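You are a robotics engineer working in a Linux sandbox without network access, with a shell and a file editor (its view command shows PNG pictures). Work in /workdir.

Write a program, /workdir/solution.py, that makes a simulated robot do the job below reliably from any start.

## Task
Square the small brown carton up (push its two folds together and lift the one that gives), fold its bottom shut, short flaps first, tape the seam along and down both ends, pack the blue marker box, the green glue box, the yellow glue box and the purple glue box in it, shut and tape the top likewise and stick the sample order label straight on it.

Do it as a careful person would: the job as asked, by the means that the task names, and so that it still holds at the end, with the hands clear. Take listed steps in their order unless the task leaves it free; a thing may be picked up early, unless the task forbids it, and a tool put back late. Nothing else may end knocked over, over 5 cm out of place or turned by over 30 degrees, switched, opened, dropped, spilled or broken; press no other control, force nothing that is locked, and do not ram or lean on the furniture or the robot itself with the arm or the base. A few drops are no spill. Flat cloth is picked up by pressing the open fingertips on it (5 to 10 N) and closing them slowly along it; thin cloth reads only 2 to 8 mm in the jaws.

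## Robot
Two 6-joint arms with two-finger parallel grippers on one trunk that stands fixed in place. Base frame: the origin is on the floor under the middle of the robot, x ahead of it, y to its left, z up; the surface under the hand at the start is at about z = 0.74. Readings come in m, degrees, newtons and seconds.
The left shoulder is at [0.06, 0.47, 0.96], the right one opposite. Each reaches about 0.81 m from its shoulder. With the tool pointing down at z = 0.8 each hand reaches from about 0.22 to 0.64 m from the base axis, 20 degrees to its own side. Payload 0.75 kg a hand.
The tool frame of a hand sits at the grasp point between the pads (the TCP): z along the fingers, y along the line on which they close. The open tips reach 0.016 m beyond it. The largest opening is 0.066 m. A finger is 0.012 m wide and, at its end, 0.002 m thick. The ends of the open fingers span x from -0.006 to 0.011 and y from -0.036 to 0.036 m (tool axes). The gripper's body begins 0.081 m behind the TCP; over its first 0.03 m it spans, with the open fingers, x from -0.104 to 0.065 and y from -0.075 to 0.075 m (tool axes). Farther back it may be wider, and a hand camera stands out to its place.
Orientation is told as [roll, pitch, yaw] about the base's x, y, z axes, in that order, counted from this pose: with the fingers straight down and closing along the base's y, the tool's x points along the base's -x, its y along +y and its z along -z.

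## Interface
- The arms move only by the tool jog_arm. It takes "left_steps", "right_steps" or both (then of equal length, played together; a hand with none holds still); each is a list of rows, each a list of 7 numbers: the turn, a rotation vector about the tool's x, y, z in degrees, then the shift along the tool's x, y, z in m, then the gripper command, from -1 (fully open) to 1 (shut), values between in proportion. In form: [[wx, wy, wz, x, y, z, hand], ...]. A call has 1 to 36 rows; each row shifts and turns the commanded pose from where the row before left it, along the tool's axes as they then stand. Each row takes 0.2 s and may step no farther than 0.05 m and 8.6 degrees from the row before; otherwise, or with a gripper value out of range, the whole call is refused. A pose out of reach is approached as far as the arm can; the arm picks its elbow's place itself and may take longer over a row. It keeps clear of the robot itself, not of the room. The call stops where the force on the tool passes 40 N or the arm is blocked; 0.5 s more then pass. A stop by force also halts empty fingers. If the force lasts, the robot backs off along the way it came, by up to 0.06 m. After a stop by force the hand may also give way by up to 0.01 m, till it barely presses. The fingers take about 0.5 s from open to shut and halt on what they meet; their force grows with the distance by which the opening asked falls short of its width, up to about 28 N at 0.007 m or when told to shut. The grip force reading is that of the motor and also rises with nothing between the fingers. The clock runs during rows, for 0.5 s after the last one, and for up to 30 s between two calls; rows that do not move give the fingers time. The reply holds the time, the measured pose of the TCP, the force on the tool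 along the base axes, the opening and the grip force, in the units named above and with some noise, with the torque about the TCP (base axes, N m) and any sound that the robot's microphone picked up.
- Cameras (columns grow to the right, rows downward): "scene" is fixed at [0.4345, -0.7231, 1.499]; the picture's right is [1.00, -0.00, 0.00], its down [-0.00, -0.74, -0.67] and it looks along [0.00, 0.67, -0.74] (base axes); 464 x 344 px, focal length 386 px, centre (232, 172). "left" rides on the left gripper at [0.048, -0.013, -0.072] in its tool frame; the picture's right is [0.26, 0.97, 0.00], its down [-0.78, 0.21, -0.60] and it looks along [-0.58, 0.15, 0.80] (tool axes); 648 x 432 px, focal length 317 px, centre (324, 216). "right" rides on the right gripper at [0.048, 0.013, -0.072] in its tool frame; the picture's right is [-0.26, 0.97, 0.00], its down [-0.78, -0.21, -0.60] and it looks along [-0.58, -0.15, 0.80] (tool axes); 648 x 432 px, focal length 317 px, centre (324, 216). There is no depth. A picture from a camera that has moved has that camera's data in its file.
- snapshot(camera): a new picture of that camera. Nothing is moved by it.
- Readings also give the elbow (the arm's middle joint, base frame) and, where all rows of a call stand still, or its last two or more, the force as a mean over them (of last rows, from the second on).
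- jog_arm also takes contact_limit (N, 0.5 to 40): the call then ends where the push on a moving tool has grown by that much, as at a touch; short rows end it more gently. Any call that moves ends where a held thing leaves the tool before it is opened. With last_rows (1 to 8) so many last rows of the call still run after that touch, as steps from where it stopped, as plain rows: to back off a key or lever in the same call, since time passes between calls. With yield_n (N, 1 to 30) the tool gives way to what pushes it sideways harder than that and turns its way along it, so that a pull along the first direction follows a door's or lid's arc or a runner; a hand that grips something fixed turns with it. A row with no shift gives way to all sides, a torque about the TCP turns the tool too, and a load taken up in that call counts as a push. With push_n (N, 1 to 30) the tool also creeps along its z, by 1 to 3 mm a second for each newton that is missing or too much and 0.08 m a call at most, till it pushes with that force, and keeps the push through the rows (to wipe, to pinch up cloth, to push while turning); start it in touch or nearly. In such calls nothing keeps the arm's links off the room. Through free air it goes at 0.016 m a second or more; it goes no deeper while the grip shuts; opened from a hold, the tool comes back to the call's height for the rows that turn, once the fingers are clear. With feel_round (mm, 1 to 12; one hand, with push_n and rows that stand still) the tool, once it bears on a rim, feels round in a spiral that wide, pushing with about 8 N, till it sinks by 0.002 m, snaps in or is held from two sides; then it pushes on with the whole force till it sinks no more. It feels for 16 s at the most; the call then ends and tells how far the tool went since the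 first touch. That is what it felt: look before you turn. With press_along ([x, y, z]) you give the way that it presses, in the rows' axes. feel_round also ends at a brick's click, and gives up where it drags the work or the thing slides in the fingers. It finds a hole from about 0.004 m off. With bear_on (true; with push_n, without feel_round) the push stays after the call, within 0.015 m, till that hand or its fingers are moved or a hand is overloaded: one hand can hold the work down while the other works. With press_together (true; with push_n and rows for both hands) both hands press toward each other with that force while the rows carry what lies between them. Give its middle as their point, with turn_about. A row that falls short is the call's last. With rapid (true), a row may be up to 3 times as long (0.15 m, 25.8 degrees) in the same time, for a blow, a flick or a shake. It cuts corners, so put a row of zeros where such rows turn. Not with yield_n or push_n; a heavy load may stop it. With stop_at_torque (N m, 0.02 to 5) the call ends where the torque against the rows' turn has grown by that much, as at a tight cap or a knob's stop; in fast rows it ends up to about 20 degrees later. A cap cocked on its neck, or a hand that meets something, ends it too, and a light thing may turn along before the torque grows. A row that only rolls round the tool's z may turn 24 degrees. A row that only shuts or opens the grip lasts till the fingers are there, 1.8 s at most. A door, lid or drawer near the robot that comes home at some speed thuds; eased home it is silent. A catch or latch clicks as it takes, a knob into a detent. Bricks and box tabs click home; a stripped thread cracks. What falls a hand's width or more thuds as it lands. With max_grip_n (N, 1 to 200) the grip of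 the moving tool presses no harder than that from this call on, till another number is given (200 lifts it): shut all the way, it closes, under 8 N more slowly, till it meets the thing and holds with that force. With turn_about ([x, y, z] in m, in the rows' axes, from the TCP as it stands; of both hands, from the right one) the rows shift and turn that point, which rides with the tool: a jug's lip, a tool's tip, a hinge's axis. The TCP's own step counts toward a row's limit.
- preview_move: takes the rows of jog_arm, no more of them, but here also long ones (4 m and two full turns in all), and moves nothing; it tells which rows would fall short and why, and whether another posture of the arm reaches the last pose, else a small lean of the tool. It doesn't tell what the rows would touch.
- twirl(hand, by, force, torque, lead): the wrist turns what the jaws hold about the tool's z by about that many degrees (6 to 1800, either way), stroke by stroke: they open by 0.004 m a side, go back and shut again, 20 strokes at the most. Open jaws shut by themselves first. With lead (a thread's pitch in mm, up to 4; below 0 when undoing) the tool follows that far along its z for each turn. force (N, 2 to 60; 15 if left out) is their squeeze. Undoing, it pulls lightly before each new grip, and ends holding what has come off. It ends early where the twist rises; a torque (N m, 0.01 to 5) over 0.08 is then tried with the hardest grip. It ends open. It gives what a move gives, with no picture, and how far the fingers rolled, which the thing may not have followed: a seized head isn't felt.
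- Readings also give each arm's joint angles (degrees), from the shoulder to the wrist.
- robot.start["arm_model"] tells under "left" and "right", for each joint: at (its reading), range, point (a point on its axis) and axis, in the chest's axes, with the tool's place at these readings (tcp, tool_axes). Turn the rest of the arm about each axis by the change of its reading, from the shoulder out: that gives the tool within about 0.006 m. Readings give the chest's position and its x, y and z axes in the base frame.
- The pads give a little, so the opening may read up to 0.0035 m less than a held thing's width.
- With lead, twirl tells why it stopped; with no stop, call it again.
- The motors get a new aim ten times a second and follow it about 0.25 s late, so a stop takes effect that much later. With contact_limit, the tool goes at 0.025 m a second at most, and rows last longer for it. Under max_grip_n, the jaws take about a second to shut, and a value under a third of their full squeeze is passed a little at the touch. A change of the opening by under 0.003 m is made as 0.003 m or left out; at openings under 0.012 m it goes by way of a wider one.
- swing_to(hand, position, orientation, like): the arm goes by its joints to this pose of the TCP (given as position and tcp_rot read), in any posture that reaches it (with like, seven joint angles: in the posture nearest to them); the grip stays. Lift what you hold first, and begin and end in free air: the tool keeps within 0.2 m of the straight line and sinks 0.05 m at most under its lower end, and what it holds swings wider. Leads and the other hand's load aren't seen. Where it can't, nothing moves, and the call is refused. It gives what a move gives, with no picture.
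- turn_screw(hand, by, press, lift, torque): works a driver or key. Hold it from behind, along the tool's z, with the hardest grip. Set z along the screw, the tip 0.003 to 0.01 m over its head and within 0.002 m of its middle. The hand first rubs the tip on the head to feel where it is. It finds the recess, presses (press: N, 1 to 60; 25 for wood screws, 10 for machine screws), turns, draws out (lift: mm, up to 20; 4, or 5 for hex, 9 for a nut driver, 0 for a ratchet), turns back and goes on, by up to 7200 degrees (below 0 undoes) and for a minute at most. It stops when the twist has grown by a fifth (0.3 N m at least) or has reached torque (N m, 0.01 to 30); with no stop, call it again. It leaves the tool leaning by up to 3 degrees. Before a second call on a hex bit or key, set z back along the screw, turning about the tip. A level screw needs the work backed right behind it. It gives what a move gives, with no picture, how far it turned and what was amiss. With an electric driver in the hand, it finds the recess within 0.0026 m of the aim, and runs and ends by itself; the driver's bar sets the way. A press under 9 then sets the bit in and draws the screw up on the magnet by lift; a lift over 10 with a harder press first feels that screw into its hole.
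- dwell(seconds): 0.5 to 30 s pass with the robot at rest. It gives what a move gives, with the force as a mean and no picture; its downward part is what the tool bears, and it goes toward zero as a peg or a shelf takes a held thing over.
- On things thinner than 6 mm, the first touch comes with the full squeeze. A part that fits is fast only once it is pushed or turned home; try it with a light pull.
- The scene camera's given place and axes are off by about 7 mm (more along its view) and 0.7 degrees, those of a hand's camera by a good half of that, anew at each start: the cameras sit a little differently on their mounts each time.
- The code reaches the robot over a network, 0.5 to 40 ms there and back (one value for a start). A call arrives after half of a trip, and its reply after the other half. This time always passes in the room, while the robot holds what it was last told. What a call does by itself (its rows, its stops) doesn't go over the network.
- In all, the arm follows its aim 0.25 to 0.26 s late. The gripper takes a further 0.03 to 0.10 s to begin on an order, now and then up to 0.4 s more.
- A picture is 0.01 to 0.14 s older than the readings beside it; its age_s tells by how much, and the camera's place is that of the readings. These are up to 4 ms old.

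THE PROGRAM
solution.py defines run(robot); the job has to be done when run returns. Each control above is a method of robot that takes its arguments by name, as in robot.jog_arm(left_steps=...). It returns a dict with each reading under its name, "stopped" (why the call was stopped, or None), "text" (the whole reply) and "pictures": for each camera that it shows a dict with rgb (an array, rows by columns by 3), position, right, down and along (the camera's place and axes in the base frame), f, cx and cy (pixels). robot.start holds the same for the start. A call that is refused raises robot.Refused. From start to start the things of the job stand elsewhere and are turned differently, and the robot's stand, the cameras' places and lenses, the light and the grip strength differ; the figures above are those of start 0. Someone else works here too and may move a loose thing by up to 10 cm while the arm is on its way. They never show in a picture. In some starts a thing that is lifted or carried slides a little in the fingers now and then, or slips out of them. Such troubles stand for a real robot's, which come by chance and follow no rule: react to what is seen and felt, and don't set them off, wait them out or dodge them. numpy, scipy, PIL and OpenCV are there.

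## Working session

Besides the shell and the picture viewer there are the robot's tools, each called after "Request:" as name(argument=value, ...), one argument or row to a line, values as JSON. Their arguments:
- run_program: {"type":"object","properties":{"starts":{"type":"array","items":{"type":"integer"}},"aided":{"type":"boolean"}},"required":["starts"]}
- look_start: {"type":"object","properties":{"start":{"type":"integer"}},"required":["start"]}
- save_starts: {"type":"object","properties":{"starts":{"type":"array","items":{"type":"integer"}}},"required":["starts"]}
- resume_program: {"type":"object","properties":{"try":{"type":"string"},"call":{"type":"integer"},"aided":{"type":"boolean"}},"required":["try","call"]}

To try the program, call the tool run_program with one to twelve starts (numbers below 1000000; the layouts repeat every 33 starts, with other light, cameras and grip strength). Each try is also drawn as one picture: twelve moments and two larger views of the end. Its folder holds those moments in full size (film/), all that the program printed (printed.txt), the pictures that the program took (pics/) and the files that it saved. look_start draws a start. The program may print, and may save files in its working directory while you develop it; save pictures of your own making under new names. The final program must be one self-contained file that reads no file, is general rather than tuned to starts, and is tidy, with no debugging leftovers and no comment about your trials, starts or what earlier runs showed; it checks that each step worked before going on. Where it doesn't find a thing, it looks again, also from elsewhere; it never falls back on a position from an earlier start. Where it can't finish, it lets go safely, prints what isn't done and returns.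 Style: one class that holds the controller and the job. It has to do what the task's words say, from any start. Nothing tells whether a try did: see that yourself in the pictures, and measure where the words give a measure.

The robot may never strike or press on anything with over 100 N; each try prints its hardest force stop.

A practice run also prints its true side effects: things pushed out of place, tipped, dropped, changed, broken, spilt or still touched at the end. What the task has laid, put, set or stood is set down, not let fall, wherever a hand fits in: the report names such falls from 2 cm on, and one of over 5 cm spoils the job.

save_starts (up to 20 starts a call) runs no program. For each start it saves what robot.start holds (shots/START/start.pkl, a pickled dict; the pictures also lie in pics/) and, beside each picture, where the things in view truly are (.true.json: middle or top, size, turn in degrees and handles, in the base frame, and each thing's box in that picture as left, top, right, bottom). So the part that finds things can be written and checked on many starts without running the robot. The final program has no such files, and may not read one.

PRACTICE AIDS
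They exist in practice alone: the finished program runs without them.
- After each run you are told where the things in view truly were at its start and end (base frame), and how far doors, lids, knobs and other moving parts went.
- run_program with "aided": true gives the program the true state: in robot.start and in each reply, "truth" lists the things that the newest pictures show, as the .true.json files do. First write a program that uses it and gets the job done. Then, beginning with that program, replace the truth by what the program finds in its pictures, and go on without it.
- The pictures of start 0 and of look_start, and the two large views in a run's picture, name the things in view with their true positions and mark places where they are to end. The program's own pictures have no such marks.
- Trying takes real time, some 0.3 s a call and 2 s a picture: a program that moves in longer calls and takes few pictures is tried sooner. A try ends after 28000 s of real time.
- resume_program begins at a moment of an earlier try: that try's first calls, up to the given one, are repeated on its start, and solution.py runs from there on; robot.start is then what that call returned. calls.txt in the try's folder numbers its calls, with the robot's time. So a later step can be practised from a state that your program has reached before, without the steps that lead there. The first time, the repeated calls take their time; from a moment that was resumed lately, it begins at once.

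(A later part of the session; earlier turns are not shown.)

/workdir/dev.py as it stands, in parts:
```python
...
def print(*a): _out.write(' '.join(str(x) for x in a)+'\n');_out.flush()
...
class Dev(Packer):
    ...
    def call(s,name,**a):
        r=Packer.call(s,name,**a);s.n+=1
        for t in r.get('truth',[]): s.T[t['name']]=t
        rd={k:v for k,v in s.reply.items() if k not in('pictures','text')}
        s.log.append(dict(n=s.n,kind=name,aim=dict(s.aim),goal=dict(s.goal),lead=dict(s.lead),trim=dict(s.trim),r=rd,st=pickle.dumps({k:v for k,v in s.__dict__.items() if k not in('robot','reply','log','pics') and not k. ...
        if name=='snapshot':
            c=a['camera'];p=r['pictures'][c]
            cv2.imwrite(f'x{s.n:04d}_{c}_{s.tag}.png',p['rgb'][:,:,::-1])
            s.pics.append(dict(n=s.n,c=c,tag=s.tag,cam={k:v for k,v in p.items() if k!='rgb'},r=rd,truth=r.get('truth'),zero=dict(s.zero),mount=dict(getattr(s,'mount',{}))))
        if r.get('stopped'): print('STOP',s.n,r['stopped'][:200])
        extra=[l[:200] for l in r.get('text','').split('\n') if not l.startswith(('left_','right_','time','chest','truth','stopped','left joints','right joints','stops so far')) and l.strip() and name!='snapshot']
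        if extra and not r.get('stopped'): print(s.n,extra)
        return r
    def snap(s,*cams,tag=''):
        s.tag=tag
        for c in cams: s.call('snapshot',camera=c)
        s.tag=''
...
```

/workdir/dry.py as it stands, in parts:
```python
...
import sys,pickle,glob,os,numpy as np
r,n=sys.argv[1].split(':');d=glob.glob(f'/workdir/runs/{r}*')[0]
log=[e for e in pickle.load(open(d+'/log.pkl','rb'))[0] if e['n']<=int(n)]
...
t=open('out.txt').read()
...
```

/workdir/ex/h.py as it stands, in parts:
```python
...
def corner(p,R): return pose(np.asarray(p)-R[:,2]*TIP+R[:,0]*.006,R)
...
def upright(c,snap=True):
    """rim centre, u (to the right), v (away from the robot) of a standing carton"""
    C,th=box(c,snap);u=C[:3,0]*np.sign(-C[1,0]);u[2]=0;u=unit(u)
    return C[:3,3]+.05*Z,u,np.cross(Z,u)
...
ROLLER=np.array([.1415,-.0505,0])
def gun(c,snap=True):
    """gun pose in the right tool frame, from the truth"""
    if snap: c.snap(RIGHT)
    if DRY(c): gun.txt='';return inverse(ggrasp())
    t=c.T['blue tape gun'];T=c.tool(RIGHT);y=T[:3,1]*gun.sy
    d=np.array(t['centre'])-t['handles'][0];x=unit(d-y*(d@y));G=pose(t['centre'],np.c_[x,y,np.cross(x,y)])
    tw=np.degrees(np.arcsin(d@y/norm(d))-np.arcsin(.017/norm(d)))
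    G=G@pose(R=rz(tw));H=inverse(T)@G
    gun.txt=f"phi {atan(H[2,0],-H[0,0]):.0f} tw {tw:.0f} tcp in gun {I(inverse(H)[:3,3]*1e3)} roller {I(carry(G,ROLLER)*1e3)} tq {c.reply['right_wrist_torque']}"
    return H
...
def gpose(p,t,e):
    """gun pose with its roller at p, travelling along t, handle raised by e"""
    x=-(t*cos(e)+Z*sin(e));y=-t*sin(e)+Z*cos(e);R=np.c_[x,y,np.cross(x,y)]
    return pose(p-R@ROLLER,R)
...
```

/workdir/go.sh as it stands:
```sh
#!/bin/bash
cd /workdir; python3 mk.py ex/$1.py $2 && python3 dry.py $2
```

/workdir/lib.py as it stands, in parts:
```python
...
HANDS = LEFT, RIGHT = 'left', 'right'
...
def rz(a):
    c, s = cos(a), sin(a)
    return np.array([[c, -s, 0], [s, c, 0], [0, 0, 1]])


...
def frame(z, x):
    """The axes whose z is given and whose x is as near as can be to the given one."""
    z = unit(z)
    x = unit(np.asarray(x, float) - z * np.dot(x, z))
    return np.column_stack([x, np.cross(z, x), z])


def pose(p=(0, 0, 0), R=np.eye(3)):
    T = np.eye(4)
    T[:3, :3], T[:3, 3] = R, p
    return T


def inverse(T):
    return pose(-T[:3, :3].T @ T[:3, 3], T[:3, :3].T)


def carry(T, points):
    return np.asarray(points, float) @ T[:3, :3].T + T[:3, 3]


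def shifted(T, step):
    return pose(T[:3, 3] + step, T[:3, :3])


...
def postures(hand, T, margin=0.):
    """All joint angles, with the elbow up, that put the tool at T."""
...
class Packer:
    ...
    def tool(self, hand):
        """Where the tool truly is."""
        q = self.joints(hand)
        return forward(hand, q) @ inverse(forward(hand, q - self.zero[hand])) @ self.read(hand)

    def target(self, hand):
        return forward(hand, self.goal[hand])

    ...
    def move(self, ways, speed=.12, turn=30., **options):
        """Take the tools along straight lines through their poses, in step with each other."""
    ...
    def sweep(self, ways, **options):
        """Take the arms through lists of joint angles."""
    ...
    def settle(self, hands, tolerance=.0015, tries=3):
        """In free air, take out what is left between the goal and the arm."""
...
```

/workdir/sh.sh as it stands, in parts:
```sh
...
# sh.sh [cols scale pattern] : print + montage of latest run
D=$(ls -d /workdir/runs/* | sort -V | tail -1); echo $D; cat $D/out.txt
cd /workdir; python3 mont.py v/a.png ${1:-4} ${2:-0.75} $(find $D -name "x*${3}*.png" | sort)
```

Request:
resume_program(
  try="runs/039_start26",
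  call=117,
  aided=true,
)

```text
start 26: the program ran to its end; ended at 199 s after 20 calls; force stops 0; side effects: sample carton back bottom is still touched; sample carton front bottom is still touched; sample gun is still touched; picture: runs/040_start26/film.png
truly, at the start (base frame, m): small brown carton middle [0.478, -0.049, 0.742], turned -84.0 degrees; blue marker box middle [0.68, 0.209, 0.76], turned -24.0 degrees; small brown carton inside top [0.433, -0.054, 0.828], turned -84.0 degrees; green glue box middle [0.718, 0.331, 0.761], turned 36.0 degrees; yellow glue box middle [0.544, 0.165, 0.754], turned -94.0 degrees; purple glue box middle [0.562, 0.355, 0.754], turned -4.0 degrees; sample order label middle [0.636, -0.388, 0.815], turned -79.0 degrees; small brown carton left bottom flap middle [0.385, -0.024, 0.749], turned to 0.0 degrees (shut 90.0, open 0.0); small brown carton front bottom flap middle [0.385, -0.059, 0.742], turned to 0.0 degrees (shut 90.0, open 0.0); small brown carton back bottom flap middle [0.402, -0.228, 0.752], turned to 0.0 degrees (shut 90.0, open 0.0); small brown carton left wall middle [0.474, -0.015, 0.749], turned to 2.0 degrees (shut 90.0, open 0.0); small brown carton back wall middle [0.496, -0.218, 0.752], turned to 178.0 degrees (shut 90.0, open 0.0); small brown carton left top flap middle [0.564, -0.005, 0.749], turned to 0.0 degrees (shut 90.0, open 0.0); small brown carton front top flap middle [0.571, -0.04, 0.742], turned to 0.0 degrees (shut 90.0, open 0.0); small brown carton back top flap middle [0.589, -0.209, 0.752], turned to 0.0 degrees (shut 90.0, open 0.0)
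truly, at the end (base frame, m): small brown carton middle [0.321, -0.074, 0.876], turned -27.0 degrees; blue marker box middle [0.68, 0.209, 0.76], turned -24.0 degrees; small brown carton inside top [0.356, 0.003, 0.924], turned -27.0 degrees; green glue box middle [0.718, 0.331, 0.761], turned 36.0 degrees; yellow glue box middle [0.399, 0.435, 0.754], turned 119.0 degrees; purple glue box middle [0.562, 0.355, 0.754], turned -4.0 degrees; sample order label middle [0.636, -0.388, 0.815], turned -79.0 degrees; small brown carton left bottom flap middle [0.288, 0.036, 0.909], turned to 105.1 degrees (shut 90.0, open 0.0); small brown carton front bottom flap middle [0.335, -0.036, 0.931], turned to 87.0 degrees (shut 90.0, open 0.0); small brown carton back bottom flap middle [0.381, 0.039, 0.933], turned to 90.5 degrees (shut 90.0, open 0.0); blue tape gun middle [0.386, -0.014, 1.124], turned -48.0 degrees; small brown carton left wall middle [0.255, 0.057, 0.87], turned to 87.7 degrees (shut 90.0, open 0.0); small brown carton back wall middle [0.405, 0.078, 0.885], turned to 92.3 degrees (shut 90.0, open 0.0); small brown carton right bottom flap middle [0.43, -0.033, 0.927], turned to 99.1 degrees (shut 90.0, open 0.0); small brown carton left top flap middle [0.264, 0.056, 0.78], turned to 0.0 degrees (shut 90.0, open 0.0); small brown carton right wall middle [0.471, -0.053, 0.891], turned to 87.7 degrees (shut 90.0, open 0.0)
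truly, parts that move: small brown carton left bottom flap turns from 90 (shut) to 0 (open) degrees: 0 at the start, 0 to 172 on the way, 105.1 at the end; small brown carton front bottom flap turns from 90 (shut) to 0 (open) degrees: 0 at the start, -1.4 to 90.6 on the way, 87 at the end; small brown carton back bottom flap turns from 90 (shut) to 0 (open) degrees: 0 at the start, -0.7 to 90.5 on the way, 90.5 at the end; small brown carton left wall turns from 90 (shut) to 0 (open) degrees: 2 at the start, 2 to 89.2 on the way, 87.7 at the end; small brown carton back wall turns from 90 (shut) to 0 (open) degrees: 178 at the start, 90.8 to 178 on the way, 92.3 at the end; small brown carton left top flap turns from 90 (shut) to 0 (open) degrees: 0 at the start, 0 to 0 on the way, 0 at the end; small brown carton front top flap turns from 90 (shut) to 0 (open) degrees: 0 at the start, 0 to 2.9 on the way, 1.7 at the end; small brown carton back top flap turns from 90 (shut) to 0 (open) degrees: 0 at the start, -0.7 to 1.5 on the way, 0 at the end
```

```bash
cd /workdir && cat > crop.py <<'EOF'
"""crop.py pattern x0 y0 x1 y1 scale cols [last] : crops of the latest run's pictures -> v/a.png"""
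import sys,glob,cv2,numpy as np,os
D=os.environ.get('RUN') and glob.glob('/workdir/runs/'+os.environ['RUN']+'*')[0] or sorted(glob.glob('/workdir/runs/*'))[-1]
p=sys.argv[1];x0,y0,x1,y1=map(int,sys.argv[2:6]);s=float(sys.argv[6]);n=int(sys.argv[7])
F=sorted(glob.glob(f'{D}/x*{p}*.png'))
if len(sys.argv)>8: F=eval('F['+sys.argv[8]+']')
I=[]
for f in F:
    i=cv2.resize(cv2.imread(f)[y0:y1,x0:x1],None,fx=s,fy=s,interpolation=cv2.INTER_CUBIC if s>1 else cv2.INTER_AREA);cv2.putText(i,os.path.basename(f)[1:-4],(3,12),0,.4,(0,255,255));I.append(i)
while len(I)%n: I.append(I[0]*0)
cv2.imwrite('/workdir/v/a.png',np.vstack([np.hstack(I[k:k+n]) for k in range(0,len(I),n)]))
EOF
cat > o.sh <<'EOF'
#!/bin/bash
D=$(ls -d /workdir/runs/* | sort -V | tail -1); echo $D; cat $D/out.txt
EOF
chmod +x o.sh; ./o.sh; python3 crop.py left 100 100 500 432 1 4
```

```text
/workdir/runs/040_start26
phi 124 tw 1 tcp in gun (-54,-16,-1) roller (522,-39,876) tq [0.03, -0.01, -0.05] [ 0.378 -0.004  0.928] [ 0.902 -0.431  0.   ]
[121] near L(310,28,946) e(0,-2,10) F(-2,1,12) g65| R(541,-80,1074) e(1,0,0) F(-9,-6,-9) g22| BB90 FB90 LB105 LW88 RB99 
      (145,1,-50) phi 124 tw 0 tcp in gun (-54,-16,-1) rol []
[123] press L(310,28,946) e(0,-2,10) F(-2,1,13) g65| R(529,-76,1064) e(7,-4,-9) F(13,5,0) g22| BB90 FB90 LB105 LW88 RB99 
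      (136,-3,-60) phi 124 tw 1 tcp in gun (-54,-16,-1) rol []
[125] up L(310,28,946) e(0,-2,10) F(-2,1,14) g65| R(527,-76,1098) e(5,-4,-1) F(-7,-8,-10) g22| BB90 FB90 LB105 LW88 RB99 
      (135,-1,-26) phi 124 tw 0 tcp in gun (-53,-16,-1) rol []
126 ['heard: rip']
[128] corner L(309,28,946) e(-1,-2,10) F(-4,4,15) g66| R(489,-57,1120) e(12,-6,-9) F(9,3,-2) g22| BB90 FB90 LB105 LW88 RB99 
      (136,-4,-7) phi 124 tw 3 tcp in gun (-55,-16,-1) rol []
[131] top L(304,25,946) e(-7,-5,10) F(-6,3,15) g66| R(443,-39,1125) e(27,-17,-3) F(14,1,0) g23| BB90 FB88 LB105 LW88 RB99 
      (128,-12,4) phi 125 tw 7 tcp in gun (-55,-16,-1) rol []
[134] top L(298,23,946) e(-12,-7,10) F(-12,2,15) g66| R(410,-23,1129) e(30,-18,1) F(16,2,1) g26| B(317,-79,876) y-26 t87 BB90 FB85 LB105 LW88 RB99 
      (110,-13,13) phi 126 tw 10 tcp in gun (-56,-16,-1) ro []
135 ['heard: snap']
[137] lift L(307,27,947) e(-3,-3,10) F(-1,-1,12) g66| R(363,6,1175) e(1,2,-1) F(-4,-8,-10) g22| B(321,-74,876) y-27 t87 BB90 FB87 LB105 LW88 RB99 
      (-5,-19,47) phi 130 tw -1 tcp in gun (-57,-17,-2) ro []
```

View /workdir/v/a.png

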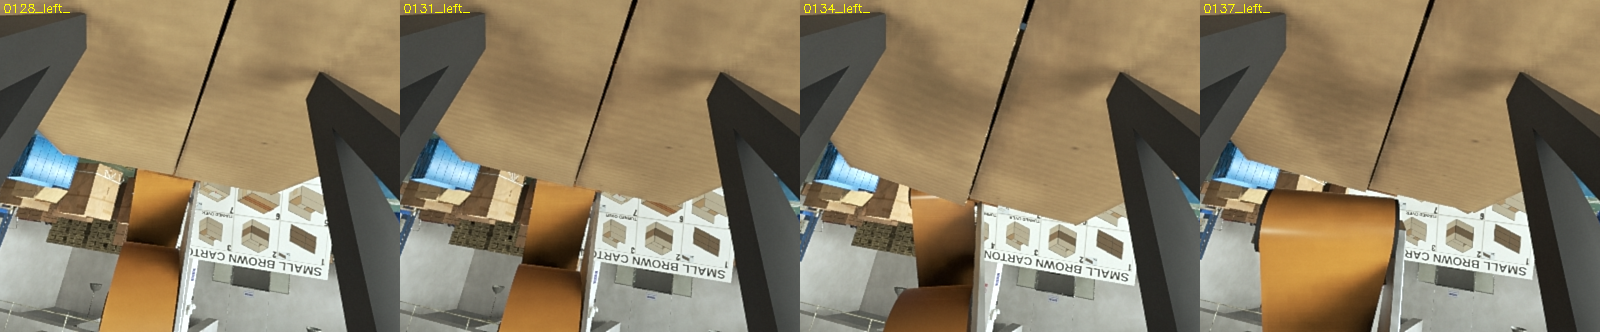

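```bash
cd /workdir && cat >> ex/h.py <<'EOF'
def taper(c,o,u,v,H):
    def at(s,z,e,w=0): return gpose(o+u*s+Z*z+v*w,-u,e)@H
    def tell(t,*cams,hands=HANDS):
        c.snap('scene',*cams);c.tell(t,hands);G=c.tool(RIGHT)@gun(c,False);r=carry(G,ROLLER)-o;print('     ',I(np.array([r@u,r@v,r[2]])*1e3),gun.txt[:14],*[t for t in c.reply.get('truth',[]) if 'tape' in t['name'] and 'gun' not in t['name']])
    return at,tell
EOF
cat > ex/c6.py <<'EOF'
def job(c):
    o,u,v=upright(c);o[2]=.9285;H=inverse(gun(c));at,tell=taper(c,o,u,v,H)
    c.move({RIGHT:at(.145,-.045,90)},speed=.05);c.settle([RIGHT])
    c.move({RIGHT:at(.128,-.045,90)},speed=.03);tell('press')
    c.move({RIGHT:at(.128,.0,90)},speed=.03);tell('up')
    c.move({RIGHT:[at(.126,.012,90),at(.118,.018,88)]},speed=.03);tell('corner',LEFT)
    c.move({RIGHT:[at(.10,.012,82),at(.07,.004,75)]},speed=.04);tell('top',LEFT)
    c.move({RIGHT:at(.02,.004,70)},speed=.04);tell('top',LEFT)
    c.move({RIGHT:at(.0,.03,70)},speed=.04);tell('lift',LEFT)
EOF
./go.sh c6 039:117
```

```text
resume /workdir/runs/039_start26 117 snapshot
dry ok
```

Request:
resume_program(
  try="runs/039_start26",
  call=117,
  aided=true,
)

```text
start 26: the program ran to its end; ended at 187 s after 5 calls; force stops 0; side effects: sample carton back bottom is still touched; sample carton front bottom is still touched; sample gun is still touched; picture: runs/041_start26/film.png
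truly, at the start (base frame, m): small brown carton middle [0.478, -0.049, 0.742], turned -84.0 degrees; blue marker box middle [0.68, 0.209, 0.76], turned -24.0 degrees; small brown carton inside top [0.433, -0.054, 0.828], turned -84.0 degrees; green glue box middle [0.718, 0.331, 0.761], turned 36.0 degrees; yellow glue box middle [0.544, 0.165, 0.754], turned -94.0 degrees; purple glue box middle [0.562, 0.355, 0.754], turned -4.0 degrees; sample order label middle [0.636, -0.388, 0.815], turned -79.0 degrees; small brown carton left bottom flap middle [0.385, -0.024, 0.749], turned to 0.0 degrees (shut 90.0, open 0.0); small brown carton front bottom flap middle [0.385, -0.059, 0.742], turned to 0.0 degrees (shut 90.0, open 0.0); small brown carton back bottom flap middle [0.402, -0.228, 0.752], turned to 0.0 degrees (shut 90.0, open 0.0); small brown carton left wall middle [0.474, -0.015, 0.749], turned to 2.0 degrees (shut 90.0, open 0.0); small brown carton back wall middle [0.496, -0.218, 0.752], turned to 178.0 degrees (shut 90.0, open 0.0); small brown carton left top flap middle [0.564, -0.005, 0.749], turned to 0.0 degrees (shut 90.0, open 0.0); small brown carton front top flap middle [0.571, -0.04, 0.742], turned to 0.0 degrees (shut 90.0, open 0.0); small brown carton back top flap middle [0.589, -0.209, 0.752], turned to 0.0 degrees (shut 90.0, open 0.0)
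truly, at the end (base frame, m): blue marker box middle [0.68, 0.209, 0.76], turned -24.0 degrees; small brown carton inside top [0.374, -0.002, 0.921], turned -25.0 degrees; green glue box middle [0.718, 0.331, 0.761], turned 36.0 degrees; yellow glue box middle [0.399, 0.435, 0.754], turned 119.0 degrees; purple glue box middle [0.562, 0.355, 0.754], turned -4.0 degrees; sample order label middle [0.636, -0.388, 0.815], turned -79.0 degrees; small brown carton left bottom flap middle [0.304, 0.029, 0.912], turned to 105.1 degrees (shut 90.0, open 0.0); blue tape gun middle [0.545, -0.085, 1.015], turned -104.0 degrees; small brown carton front bottom flap middle [0.356, -0.042, 0.927], turned to 90.0 degrees (shut 90.0, open 0.0); small brown carton left wall middle [0.267, 0.049, 0.876], turned to 87.7 degrees (shut 90.0, open 0.0); small brown carton back bottom flap middle [0.399, 0.034, 0.927], turned to 90.5 degrees (shut 90.0, open 0.0); small brown carton back wall middle [0.418, 0.073, 0.876], turned to 92.3 degrees (shut 90.0, open 0.0); small brown carton right bottom flap middle [0.45, -0.036, 0.916], turned to 99.1 degrees (shut 90.0, open 0.0); small brown carton left top flap middle [0.268, 0.049, 0.786], turned to 0.0 degrees (shut 90.0, open 0.0); small brown carton right wall middle [0.488, -0.056, 0.877], turned to 87.7 degrees (shut 90.0, open 0.0); small brown carton back top flap middle [0.418, 0.073, 0.783], turned to 0.3 degrees (shut 90.0, open 0.0)
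truly, parts that move: small brown carton left bottom flap turns from 90 (shut) to 0 (open) degrees: 0 at the start, 0 to 105.1 on the way, 105.1 at the end; small brown carton front bottom flap turns from 90 (shut) to 0 (open) degrees: 0 at the start, 0 to 90 on the way, 90 at the end; small brown carton back bottom flap turns from 90 (shut) to 0 (open) degrees: 0 at the start, 0 to 90.5 on the way, 90.5 at the end; small brown carton left wall turns from 90 (shut) to 0 (open) degrees: 2 at the start, 2 to 87.7 on the way, 87.7 at the end; small brown carton back wall turns from 90 (shut) to 0 (open) degrees: 178 at the start, 92.3 to 178 on the way, 92.3 at the end; small brown carton left top flap turns from 90 (shut) to 0 (open) degrees: 0 at the start, 0 to 0 on the way, 0 at the end; small brown carton front top flap turns from 90 (shut) to 0 (open) degrees: 0 at the start, 0 to 0 on the way, 0 at the end; small brown carton back top flap turns from 90 (shut) to 0 (open) degrees: 0 at the start, 0 to 0.3 on the way, 0.3 at the end
```

```bash
cd /workdir && ./o.sh; python3 crop.py left 100 100 500 432 1 4
```

```text
/workdir/runs/041_start26
[122] press L(310,28,946) e(0,-2,10) F(-2,2,13) g65| R(531,-76,1069) e(6,-3,-10) F(13,7,1) g22| BB90 FB90 LB105 LW88 RB99 
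      (138,-3,-56) phi 124 tw 1 t
Traceback (most recent call last):
  File "solution.py", line 346, in run
    try: job(c)
         ~~~^^^
  File "solution.py", line 456, in job
    c.move({RIGHT:at(.128,.0,90)},speed=.03);tell('up')
    ~~~~~~^^^^^^^^^^^^^^^^^^^^^^^^^^^^^^^^^^
  File "solution.py", line 250, in move
    raise Trouble(f'the {hand} arm cannot follow its way')
<run_path>.Trouble: the right arm cannot follow its way
Traceback (most recent call last):
  File "/workdir/crop.py", line 11, in <module>
    cv2.imwrite('/workdir/v/a.png',np.vstack([np.hstack(I[k:k+n]) for k in range(0,len(I),n)]))
                                   ~~~~~~~~~^^^^^^^^^^^^^^^^^^^^^^^^^^^^^^^^^^^^^^^^^^^^^^^^^^
ValueError: need at least one array to concatenate
```

View /workdir/v/a.png

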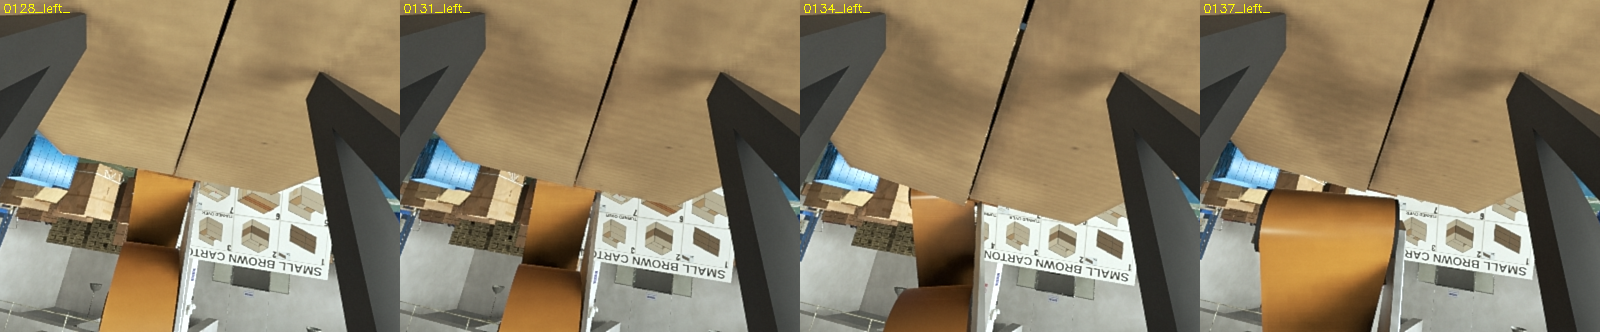

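```bash
cd /workdir && sed -i 's/return inverse(ggrasp())/return inverse(ggrasp(56))/' ex/h.py && sed -i 's/at(.128,-.045,90)/at(.128,-.045,86)/; s/at(.145,-.045,90)/at(.145,-.045,86)/; s/at(.128,.0,90)/[at(.128,-.02,84),at(.128,.0,79)]/; s/at(.126,.012,90),at(.118,.018,88)/at(.126,.012,75),at(.118,.018,72)/; s/at(.10,.012,82),at(.07,.004,75)/at(.10,.012,70),at(.07,.004,68)/' ex/c6.py && ./go.sh c6 039:117
```

```text
resume /workdir/runs/039_start26 117 snapshot
dry ok
```

Request:
resume_program(
  try="runs/039_start26",
  call=117,
  aided=true,
)

```text
start 26: the program ran to its end; ended at 198 s after 19 calls; force stops 0; side effects: sample carton back bottom is still touched; sample carton front bottom is still touched; sample gun is still touched; picture: runs/042_start26/film.png
truly, at the start (base frame, m): small brown carton middle [0.478, -0.049, 0.742], turned -84.0 degrees; blue marker box middle [0.68, 0.209, 0.76], turned -24.0 degrees; small brown carton inside top [0.433, -0.054, 0.828], turned -84.0 degrees; green glue box middle [0.718, 0.331, 0.761], turned 36.0 degrees; yellow glue box middle [0.544, 0.165, 0.754], turned -94.0 degrees; purple glue box middle [0.562, 0.355, 0.754], turned -4.0 degrees; sample order label middle [0.636, -0.388, 0.815], turned -79.0 degrees; small brown carton left bottom flap middle [0.385, -0.024, 0.749], turned to 0.0 degrees (shut 90.0, open 0.0); small brown carton front bottom flap middle [0.385, -0.059, 0.742], turned to 0.0 degrees (shut 90.0, open 0.0); small brown carton back bottom flap middle [0.402, -0.228, 0.752], turned to 0.0 degrees (shut 90.0, open 0.0); small brown carton left wall middle [0.474, -0.015, 0.749], turned to 2.0 degrees (shut 90.0, open 0.0); small brown carton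 back wall middle [0.496, -0.218, 0.752], turned to 178.0 degrees (shut 90.0, open 0.0); small brown carton left top flap middle [0.564, -0.005, 0.749], turned to 0.0 degrees (shut 90.0, open 0.0); small brown carton front top flap middle [0.571, -0.04, 0.742], turned to 0.0 degrees (shut 90.0, open 0.0); small brown carton back top flap middle [0.589, -0.209, 0.752], turned to 0.0 degrees (shut 90.0, open 0.0)
truly, at the end (base frame, m): blue marker box middle [0.68, 0.209, 0.76], turned -24.0 degrees; small brown carton inside top [0.375, -0.002, 0.921], turned -25.0 degrees; green glue box middle [0.718, 0.331, 0.761], turned 36.0 degrees; yellow glue box middle [0.399, 0.435, 0.754], turned 119.0 degrees; purple glue box middle [0.562, 0.355, 0.754], turned -4.0 degrees; sample order label middle [0.636, -0.388, 0.815], turned -79.0 degrees; small brown carton left bottom flap middle [0.304, 0.029, 0.912], turned to 105.1 degrees (shut 90.0, open 0.0); blue tape gun middle [0.377, -0.003, 1.107], turned -25.0 degrees; small brown carton front bottom flap middle [0.356, -0.042, 0.927], turned to 90.6 degrees (shut 90.0, open 0.0); small brown carton left wall middle [0.268, 0.049, 0.876], turned to 87.7 degrees (shut 90.0, open 0.0); small brown carton back bottom flap middle [0.399, 0.034, 0.927], turned to 90.5 degrees (shut 90.0, open 0.0); small brown carton back wall middle [0.418, 0.073, 0.876], turned to 92.3 degrees (shut 90.0, open 0.0); small brown carton right bottom flap middle [0.45, -0.036, 0.916], turned to 99.1 degrees (shut 90.0, open 0.0); small brown carton left top flap middle [0.268, 0.049, 0.787], turned to 0.0 degrees (shut 90.0, open 0.0); small brown carton back top flap middle [0.418, 0.073, 0.783], turned to 0.4 degrees (shut 90.0, open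 0.0); small brown carton right wall middle [0.488, -0.056, 0.876], turned to 87.7 degrees (shut 90.0, open 0.0)
truly, parts that move: small brown carton left bottom flap turns from 90 (shut) to 0 (open) degrees: 0 at the start, 0 to 105.1 on the way, 105.1 at the end; small brown carton front bottom flap turns from 90 (shut) to 0 (open) degrees: 0 at the start, 0 to 90.6 on the way, 90.6 at the end; small brown carton back bottom flap turns from 90 (shut) to 0 (open) degrees: 0 at the start, 0 to 90.5 on the way, 90.5 at the end; small brown carton left wall turns from 90 (shut) to 0 (open) degrees: 2 at the start, 2 to 87.7 on the way, 87.7 at the end; small brown carton back wall turns from 90 (shut) to 0 (open) degrees: 178 at the start, 92.3 to 178 on the way, 92.3 at the end; small brown carton left top flap turns from 90 (shut) to 0 (open) degrees: 0 at the start, 0 to 0 on the way, 0 at the end; small brown carton front top flap turns from 90 (shut) to 0 (open) degrees: 0 at the start, 0 to 0 on the way, 0 at the end; small brown carton back top flap turns from 90 (shut) to 0 (open) degrees: 0 at the start, 0 to 0.4 on the way, 0.4 at the end
```

```bash
cd /workdir && ./o.sh; python3 crop.py left 100 100 500 432 1 4
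```

```text
/workdir/runs/042_start26
[122] press L(310,28,946) e(0,-2,10) F(-2,2,13) g65| R(518,-70,1071) e(6,-3,-10) F(12,6,1) g22| BB90 FB90 LB105 LW88 RB99 
      (135,-2,-54) phi 124 tw 0 t
[124] up L(310,28,946) e(0,-2,10) F(-2,2,13) g65| R(497,-58,1118) e(7,-1,-9) F(9,6,-1) g22| BB90 FB90 LB105 LW88 RB99 
      (135,-1,-9) phi 124 tw 0 t
[127] corner L(310,28,946) e(0,-2,10) F(-1,1,14) g65| R(462,-39,1137) e(3,3,-6) F(7,6,0) g22| BB90 FB90 LB105 LW88 RB99 
      (119,2,12) phi 124 tw 1 t
128 ['heard: rip']
[130] top L(310,28,946) e(0,-2,10) F(-2,0,12) g66| R(407,-16,1134) e(3,0,7) F(4,7,6) g22| BB90 FB91 LB105 LW88 RB99 
      (76,3,11) phi 124 tw 0 t
131 ['heard: rip, rip']
[133] top L(310,28,946) e(0,-2,10) F(-2,1,12) g66| R(368,2,1135) e(3,-1,8) F(3,4,2) g22| BB90 FB91 LB105 LW88 RB99 
      (28,1,11) phi 125 tw 0 t
[136] lift L(310,28,946) e(0,-2,10) F(-2,1,13) g66| R(347,13,1153) e(0,1,-1) F(-3,-8,-10) g22| BB90 FB91 LB105 LW88 RB99 
      (0,0,28) phi 125 tw 1 t
```

View /workdir/v/a.png

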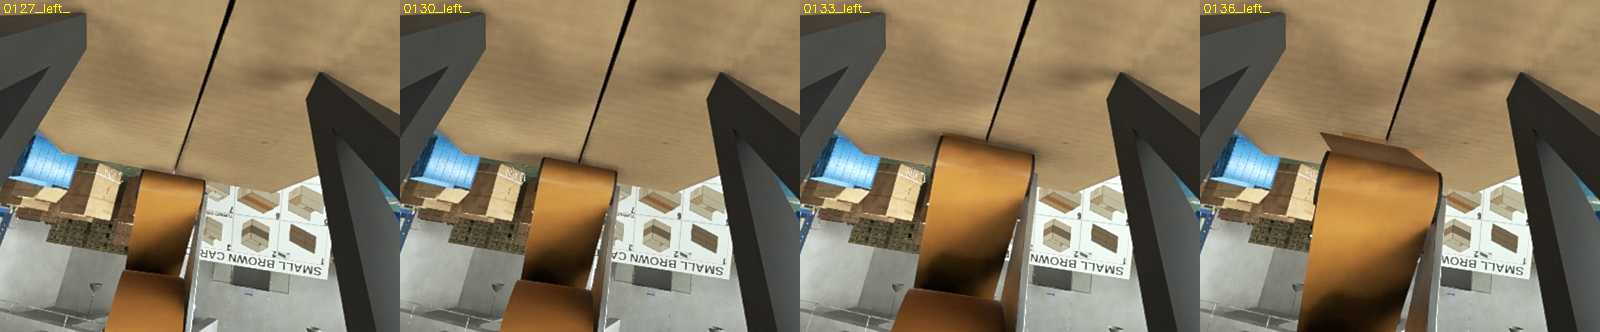

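```bash
cd /workdir && cat > ex/c7.py <<'EOF'
def job(c):
    o,u,v=upright(c);o[2]=.9285;H=inverse(gun(c));at,tell=taper(c,o,u,v,H)
    S=lambda z:corner(o+.06*v+.04*u+z*Z,tool(-v,40))
    c.move({LEFT:[shifted(c.target(LEFT),.04*Z),shifted(c.target(LEFT),.05*Z+.12*v),S(.05)]});tell('side',LEFT)
    c.move({LEFT:S(-.008)},speed=.04);c.tell('hold')
    c.move({RIGHT:[at(-.06,.004,60),at(-.118,.004,50)]},speed=.05);tell('edge',LEFT)
    c.move({RIGHT:[at(-.130,.002,46),at(-.134,-.01,42),at(-.130,-.03,38),at(-.128,-.055,35)]},speed=.03);tell('down',LEFT)
    for e in(45,55,65,75):
        c.move({RIGHT:at(-.128-max(0,e-54)*.0004,-.055,e)},speed=.03);tell(f'tilt {e}')
    c.move({RIGHT:at(-.19,-.055,70)},speed=.04);tell('off',LEFT)
EOF
./go.sh c7 042:134
```

```text
resume /workdir/runs/042_start26 134 jog_arm
dry ok
```

Request:
resume_program(
  try="runs/042_start26",
  call=134,
  aided=true,
)

```text
start 26: the program ran to its end; ended at 227 s after 23 calls; force stops 0; side effects: sample carton back bottom is still touched; sample gun is still touched; picture: runs/043_start26/film.png
truly, at the start (base frame, m): small brown carton middle [0.478, -0.049, 0.742], turned -84.0 degrees; blue marker box middle [0.68, 0.209, 0.76], turned -24.0 degrees; small brown carton inside top [0.433, -0.054, 0.828], turned -84.0 degrees; green glue box middle [0.718, 0.331, 0.761], turned 36.0 degrees; yellow glue box middle [0.544, 0.165, 0.754], turned -94.0 degrees; purple glue box middle [0.562, 0.355, 0.754], turned -4.0 degrees; sample order label middle [0.636, -0.388, 0.815], turned -79.0 degrees; small brown carton left bottom flap middle [0.385, -0.024, 0.749], turned to 0.0 degrees (shut 90.0, open 0.0); small brown carton front bottom flap middle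 [0.385, -0.059, 0.742], turned to 0.0 degrees (shut 90.0, open 0.0); small brown carton back bottom flap middle [0.402, -0.228, 0.752], turned to 0.0 degrees (shut 90.0, open 0.0); small brown carton left wall middle [0.474, -0.015, 0.749], turned to 2.0 degrees (shut 90.0, open 0.0); small brown carton back wall middle [0.496, -0.218, 0.752], turned to 178.0 degrees (shut 90.0, open 0.0); small brown carton left top flap middle [0.564, -0.005, 0.749], turned to 0.0 degrees (shut 90.0, open 0.0); small brown carton front top flap middle [0.571, -0.04, 0.742], turned to 0.0 degrees (shut 90.0, open 0.0); small brown carton back top flap middle [0.589, -0.209, 0.752], turned to 0.0 degrees (shut 90.0, open 0.0)
truly, at the end (base frame, m): blue marker box middle [0.68, 0.209, 0.76], turned -24.0 degrees; small brown carton inside top [0.374, -0.007, 0.921], turned -25.0 degrees; green glue box middle [0.718, 0.331, 0.761], turned 36.0 degrees; yellow glue box middle [0.399, 0.435, 0.754], turned 119.0 degrees; purple glue box middle [0.562, 0.355, 0.754], turned -4.0 degrees; sample order label middle [0.636, -0.388, 0.815], turned -79.0 degrees; small brown carton back bottom flap middle [0.398, 0.03, 0.927], turned to 90.5 degrees (shut 90.0, open 0.0); small brown carton back wall middle [0.416, 0.069, 0.876], turned to 92.3 degrees (shut 90.0, open 0.0); blue tape gun middle [0.205, 0.08, 1.019], turned -30.0 degrees; small brown carton front bottom flap middle [0.355, -0.046, 0.927], turned to 90.6 degrees (shut 90.0, open 0.0); small brown carton left bottom flap middle [0.303, 0.024, 0.912], turned to 105.1 degrees (shut 90.0, open 0.0); small brown carton back top flap middle [0.417, 0.07, 0.783], turned to -2.3 degrees (shut 90.0, open 0.0); small brown carton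 left wall middle [0.266, 0.044, 0.876], turned to 87.7 degrees (shut 90.0, open 0.0)
truly, parts that move: small brown carton left bottom flap turns from 90 (shut) to 0 (open) degrees: 0 at the start, 0 to 105.1 on the way, 105.1 at the end; small brown carton front bottom flap turns from 90 (shut) to 0 (open) degrees: 0 at the start, 0 to 90.6 on the way, 90.6 at the end; small brown carton back bottom flap turns from 90 (shut) to 0 (open) degrees: 0 at the start, 0 to 90.5 on the way, 90.5 at the end; small brown carton left wall turns from 90 (shut) to 0 (open) degrees: 2 at the start, 2 to 87.7 on the way, 87.7 at the end; small brown carton back wall turns from 90 (shut) to 0 (open) degrees: 178 at the start, 92.3 to 178 on the way, 92.3 at the end; small brown carton left top flap turns from 90 (shut) to 0 (open) degrees: 0 at the start, 0 to 0 on the way, 0 at the end; small brown carton front top flap turns from 90 (shut) to 0 (open) degrees: 0 at the start, 0 to 0 on the way, 0 at the end; small brown carton back top flap turns from 90 (shut) to 0 (open) degrees: 0 at the start, -2.4 to 1.2 on the way, -2.3 at the end
```

```bash
cd /workdir && ./o.sh; python3 crop.py scene 200 60 420 260 1.8 5
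```

```text
/workdir/runs/043_start26
[139] side L(447,48,985) e(1,1,-1) F(-8,4,-2) g66| R(347,14,1153) e(1,2,-1) F(-1,-4,-6) g22| BB90 FB91 LB105 LW88 RB99 
      (-1,1,28) phi 125 tw -0 
[140] hold L(445,44,945) e(-1,-2,16) F(-3,3,18) g66| R(347,14,1153) e(0,2,-1) F(-2,-4,-7) g22| BB90 BT-2 FB91 LB105 LW88 RB99 
141 ['heard: snap, rip, rip']
[143] edge L(446,44,945) e(-1,-2,16) F(-1,2,17) g66| R(184,91,1111) e(3,-1,7) F(1,-9,-4) g22| BB90 BT-2 FB91 LB105 LW88 RB99 
      (-111,4,11) phi 125 tw 0 t
[146] down L(446,44,945) e(-1,-3,16) F(-2,2,17) g66| R(131,115,1012) e(-4,1,-2) F(-2,2,-2) g22| BB90 BT-2 FB91 LB105 LW88 
      (-136,0,-62) phi 125 tw -1 
[148] tilt 45 L(446,44,945) e(-1,-3,16) F(-2,1,17) g66| R(156,104,1026) e(-4,2,-10) F(-3,10,-4) g22| BB90 BT-2 FB91 LB105 LW88 
      (-134,0,-68) phi 125 tw -0 
[150] tilt 55 L(446,44,945) e(-1,-3,16) F(-2,1,17) g66| R(176,94,1049) e(-10,4,-5) F(-5,12,-2) g22| BB90 BT-2 FB91 LB105 LW88 
      (-144,-1,-64) phi 125 tw -1 
[152] tilt 65 L(446,44,945) e(-1,-3,16) F(-2,2,16) g66| R(200,82,1066) e(-12,5,1) F(-6,10,2) g22| BB90 BT-2 FB91 LB105 LW88 
      (-155,0,-58) phi 126 tw -1 
[154] tilt 75 L(446,44,945) e(0,-3,16) F(-2,1,16) g66| R(226,70,1079) e(-13,5,7) F(-5,7,4) g22| BB90 BT-2 FB91 LB105 LW88 
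      (-165,2,-50) phi 125 tw -2 
[157] off L(446,44,945) e(-1,-3,16) F(-2,3,17) g66| R(175,96,1067) e(0,1,-2) F(0,-8,-8) g22| BB90 BT-2 FB91 LB105 LW88 
      (-197,-3,-60) phi 126 tw -1 
```

View /workdir/v/a.png

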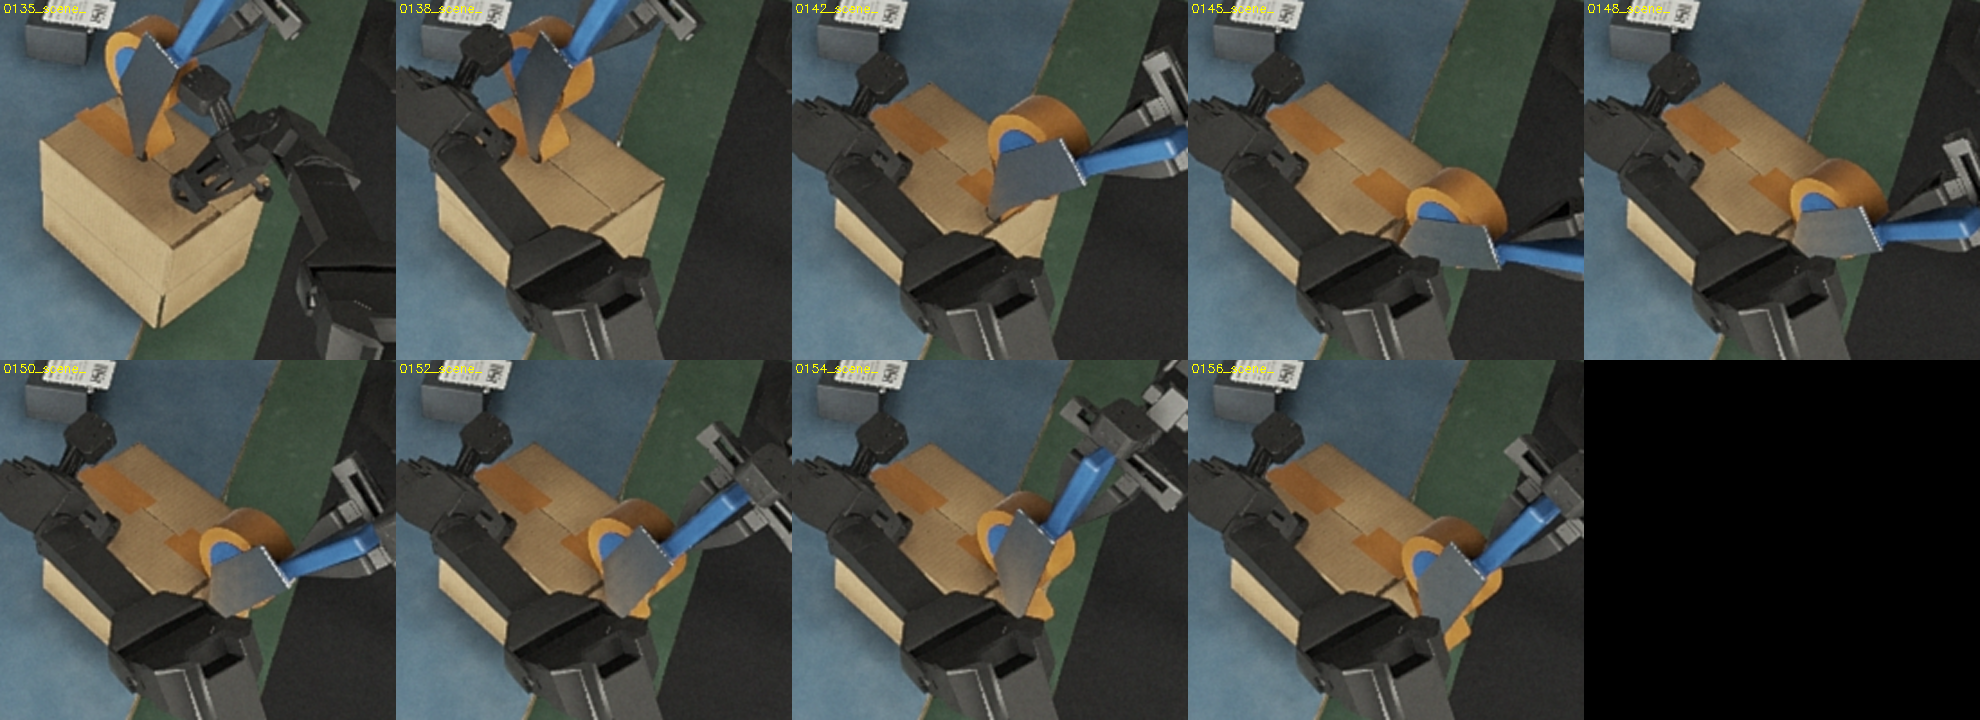

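```bash
cd /workdir && sed -i "s/and l.strip() and name!='snapshot'\]/and l.strip() and (name!='snapshot' or 'heard' in l)]/" dev.py && tail -28 runs/043*/calls.txt | cut -c1-170; ls runs/043*/film runs/043*/; python3 crop.py left 0 0 648 432 0.9 4
```

```text
130 194.7 s snapshot
131 196.6 s jog_arm
132 196.6 s snapshot
133 196.6 s snapshot
134 198.4 s jog_arm
135 198.4 s snapshot
136 198.4 s snapshot
137 204.0 s jog_arm
138 204.0 s snapshot
139 204.0 s snapshot
140 206.4 s jog_arm
141 211.3 s jog_arm
142 211.3 s snapshot
143 211.3 s snapshot
144 216.3 s jog_arm
145 216.3 s snapshot
146 216.3 s snapshot
147 218.2 s jog_arm
148 218.3 s snapshot
149 220.2 s jog_arm
150 220.2 s snapshot
151 222.1 s jog_arm
152 222.2 s snapshot
153 224.1 s jog_arm
154 224.1 s snapshot
155 226.6 s jog_arm
156 226.6 s snapshot
157 226.7 s snapshot
runs/043_start26/:
calls.txt
film
film.png
log.pkl
out.txt
pics
printed.txt
solution.py
x0135_scene_.png
x0136_right_.png
x0138_scene_.png
x0139_left_.png
x0142_scene_.png
x0143_left_.png
x0145_scene_.png
x0146_left_.png
x0148_scene_.png
x0150_scene_.png
x0152_scene_.png
x0154_scene_.png
x0156_scene_.png
x0157_left_.png

runs/043_start26/film:
00_184s.png
01_195s.png
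02_198s.png
03_204s.png
04_211s.png
05_216s.png
06_218s.png
07_220s.png
08_222s.png
09_224s.png
10_227s.png
11_227s.png
```

View /workdir/v/a.png

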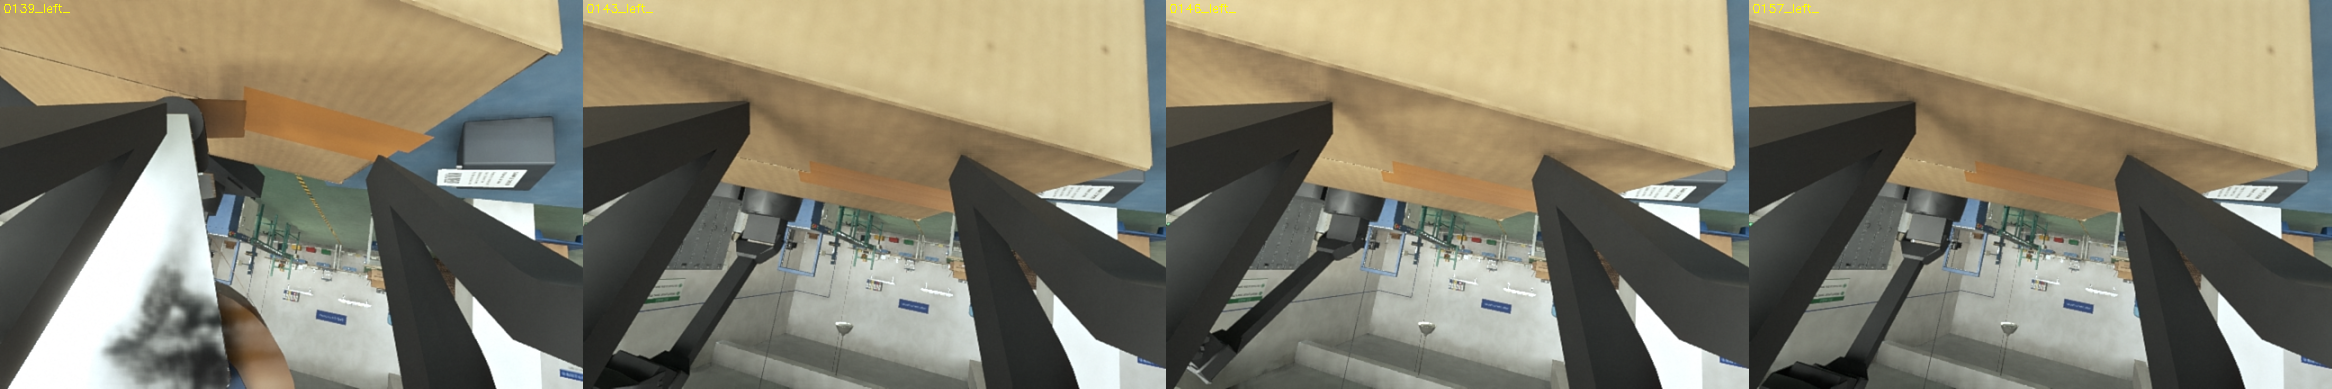

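```bash
cd /workdir && cat >> ex/h.py <<'EOF'
CAM={LEFT:pose([.048,-.013,-.072],np.array([[.26,.97,0],[-.78,.21,-.6],[-.58,.15,.8]]).T),RIGHT:pose([.048,.013,-.072],np.array([[-.26,.97,0],[-.78,-.21,-.6],[-.58,-.15,.8]]).T)}
def lookq(c,h,eye,at):
    best=None
    for r in range(0,360,15):
        R=frame(np.array(at)-eye,Z)@rz(r);T=pose(eye,R)@inverse(pose(CAM[h][:3,3],frame(CAM[h][:3,2],CAM[h][:3,0])))
        for q in postures(h,T,3):
            k=np.abs(q-c.goal[h]).sum()
            if best is None or k<best[0]: best=k,q
    return best[1]
EOF
cat > ex/c7.py <<'EOF'
def job(c):
    o,u,v=upright(c);o[2]=.9285;H=inverse(gun(c));at,tell=taper(c,o,u,v,H)
    S=lambda z:corner(o+.06*v+.04*u+z*Z,tool(-v,40))
    c.move({LEFT:[shifted(c.target(LEFT),.04*Z),shifted(c.target(LEFT),.05*Z+.12*v),S(.05)]})
    c.move({LEFT:S(-.008)},speed=.04);c.tell('hold')
    c.move({RIGHT:[at(-.06,.004,60),at(-.118,.004,50)]},speed=.05);tell('edge',hands=[RIGHT])
    c.move({RIGHT:[at(-.130,.002,46),at(-.134,-.01,42)]},speed=.03);tell('corner',hands=[RIGHT])
    c.move({RIGHT:[at(-.128,-.02,38),at(-.126,-.055,35)]},speed=.03);tell('down',hands=[RIGHT])
    for s in(.15,.17,.19,.22):
        c.move({RIGHT:at(-s,-.055,40+(s-.15)*300)},speed=.04);tell(f'off {s}',hands=[RIGHT])
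    c.move({LEFT:S(.08),RIGHT:[at(-.22,.06,60),at(-.05,.06,60,-.25)]});c.snap('scene')
    c.sweep({LEFT:[lookq(c,LEFT,o-.22*u+.1*v+.16*Z,o-.1*u)]});c.snap(LEFT)
    c.sweep({LEFT:[lookq(c,LEFT,o+.2*u+.22*v+.12*Z,o+.1*u)]});c.snap(LEFT)
EOF
./go.sh c7 042:133
```

```text
resume /workdir/runs/042_start26 133 snapshot
Traceback (most recent call last):
  File "solution.py", line 346, in run
    try: job(c)
         ~~~^^^
  File "/workdir/dry.py", line 26, in job
    def job(c): S['CC']=c;j(c)
                          ~^^^
  File "solution.py", line 471, in job
    c.move({LEFT:S(.08),RIGHT:[at(-.22,.06,60),at(-.05,.06,60,-.25)]});c.snap('scene')
    ~~~~~~^^^^^^^^^^^^^^^^^^^^^^^^^^^^^^^^^^^^^^^^^^^^^^^^^^^^^^^^^^^^
  File "solution.py", line 250, in move
    raise Trouble(f'the {hand} arm cannot follow its way')
Trouble: the right arm cannot follow its way


last: ['[151] off 0.22 R(121,122,1062) e(0,0,0) F(3,4,2) g22| B(337,-81,876) y-25 t90 BB']
```

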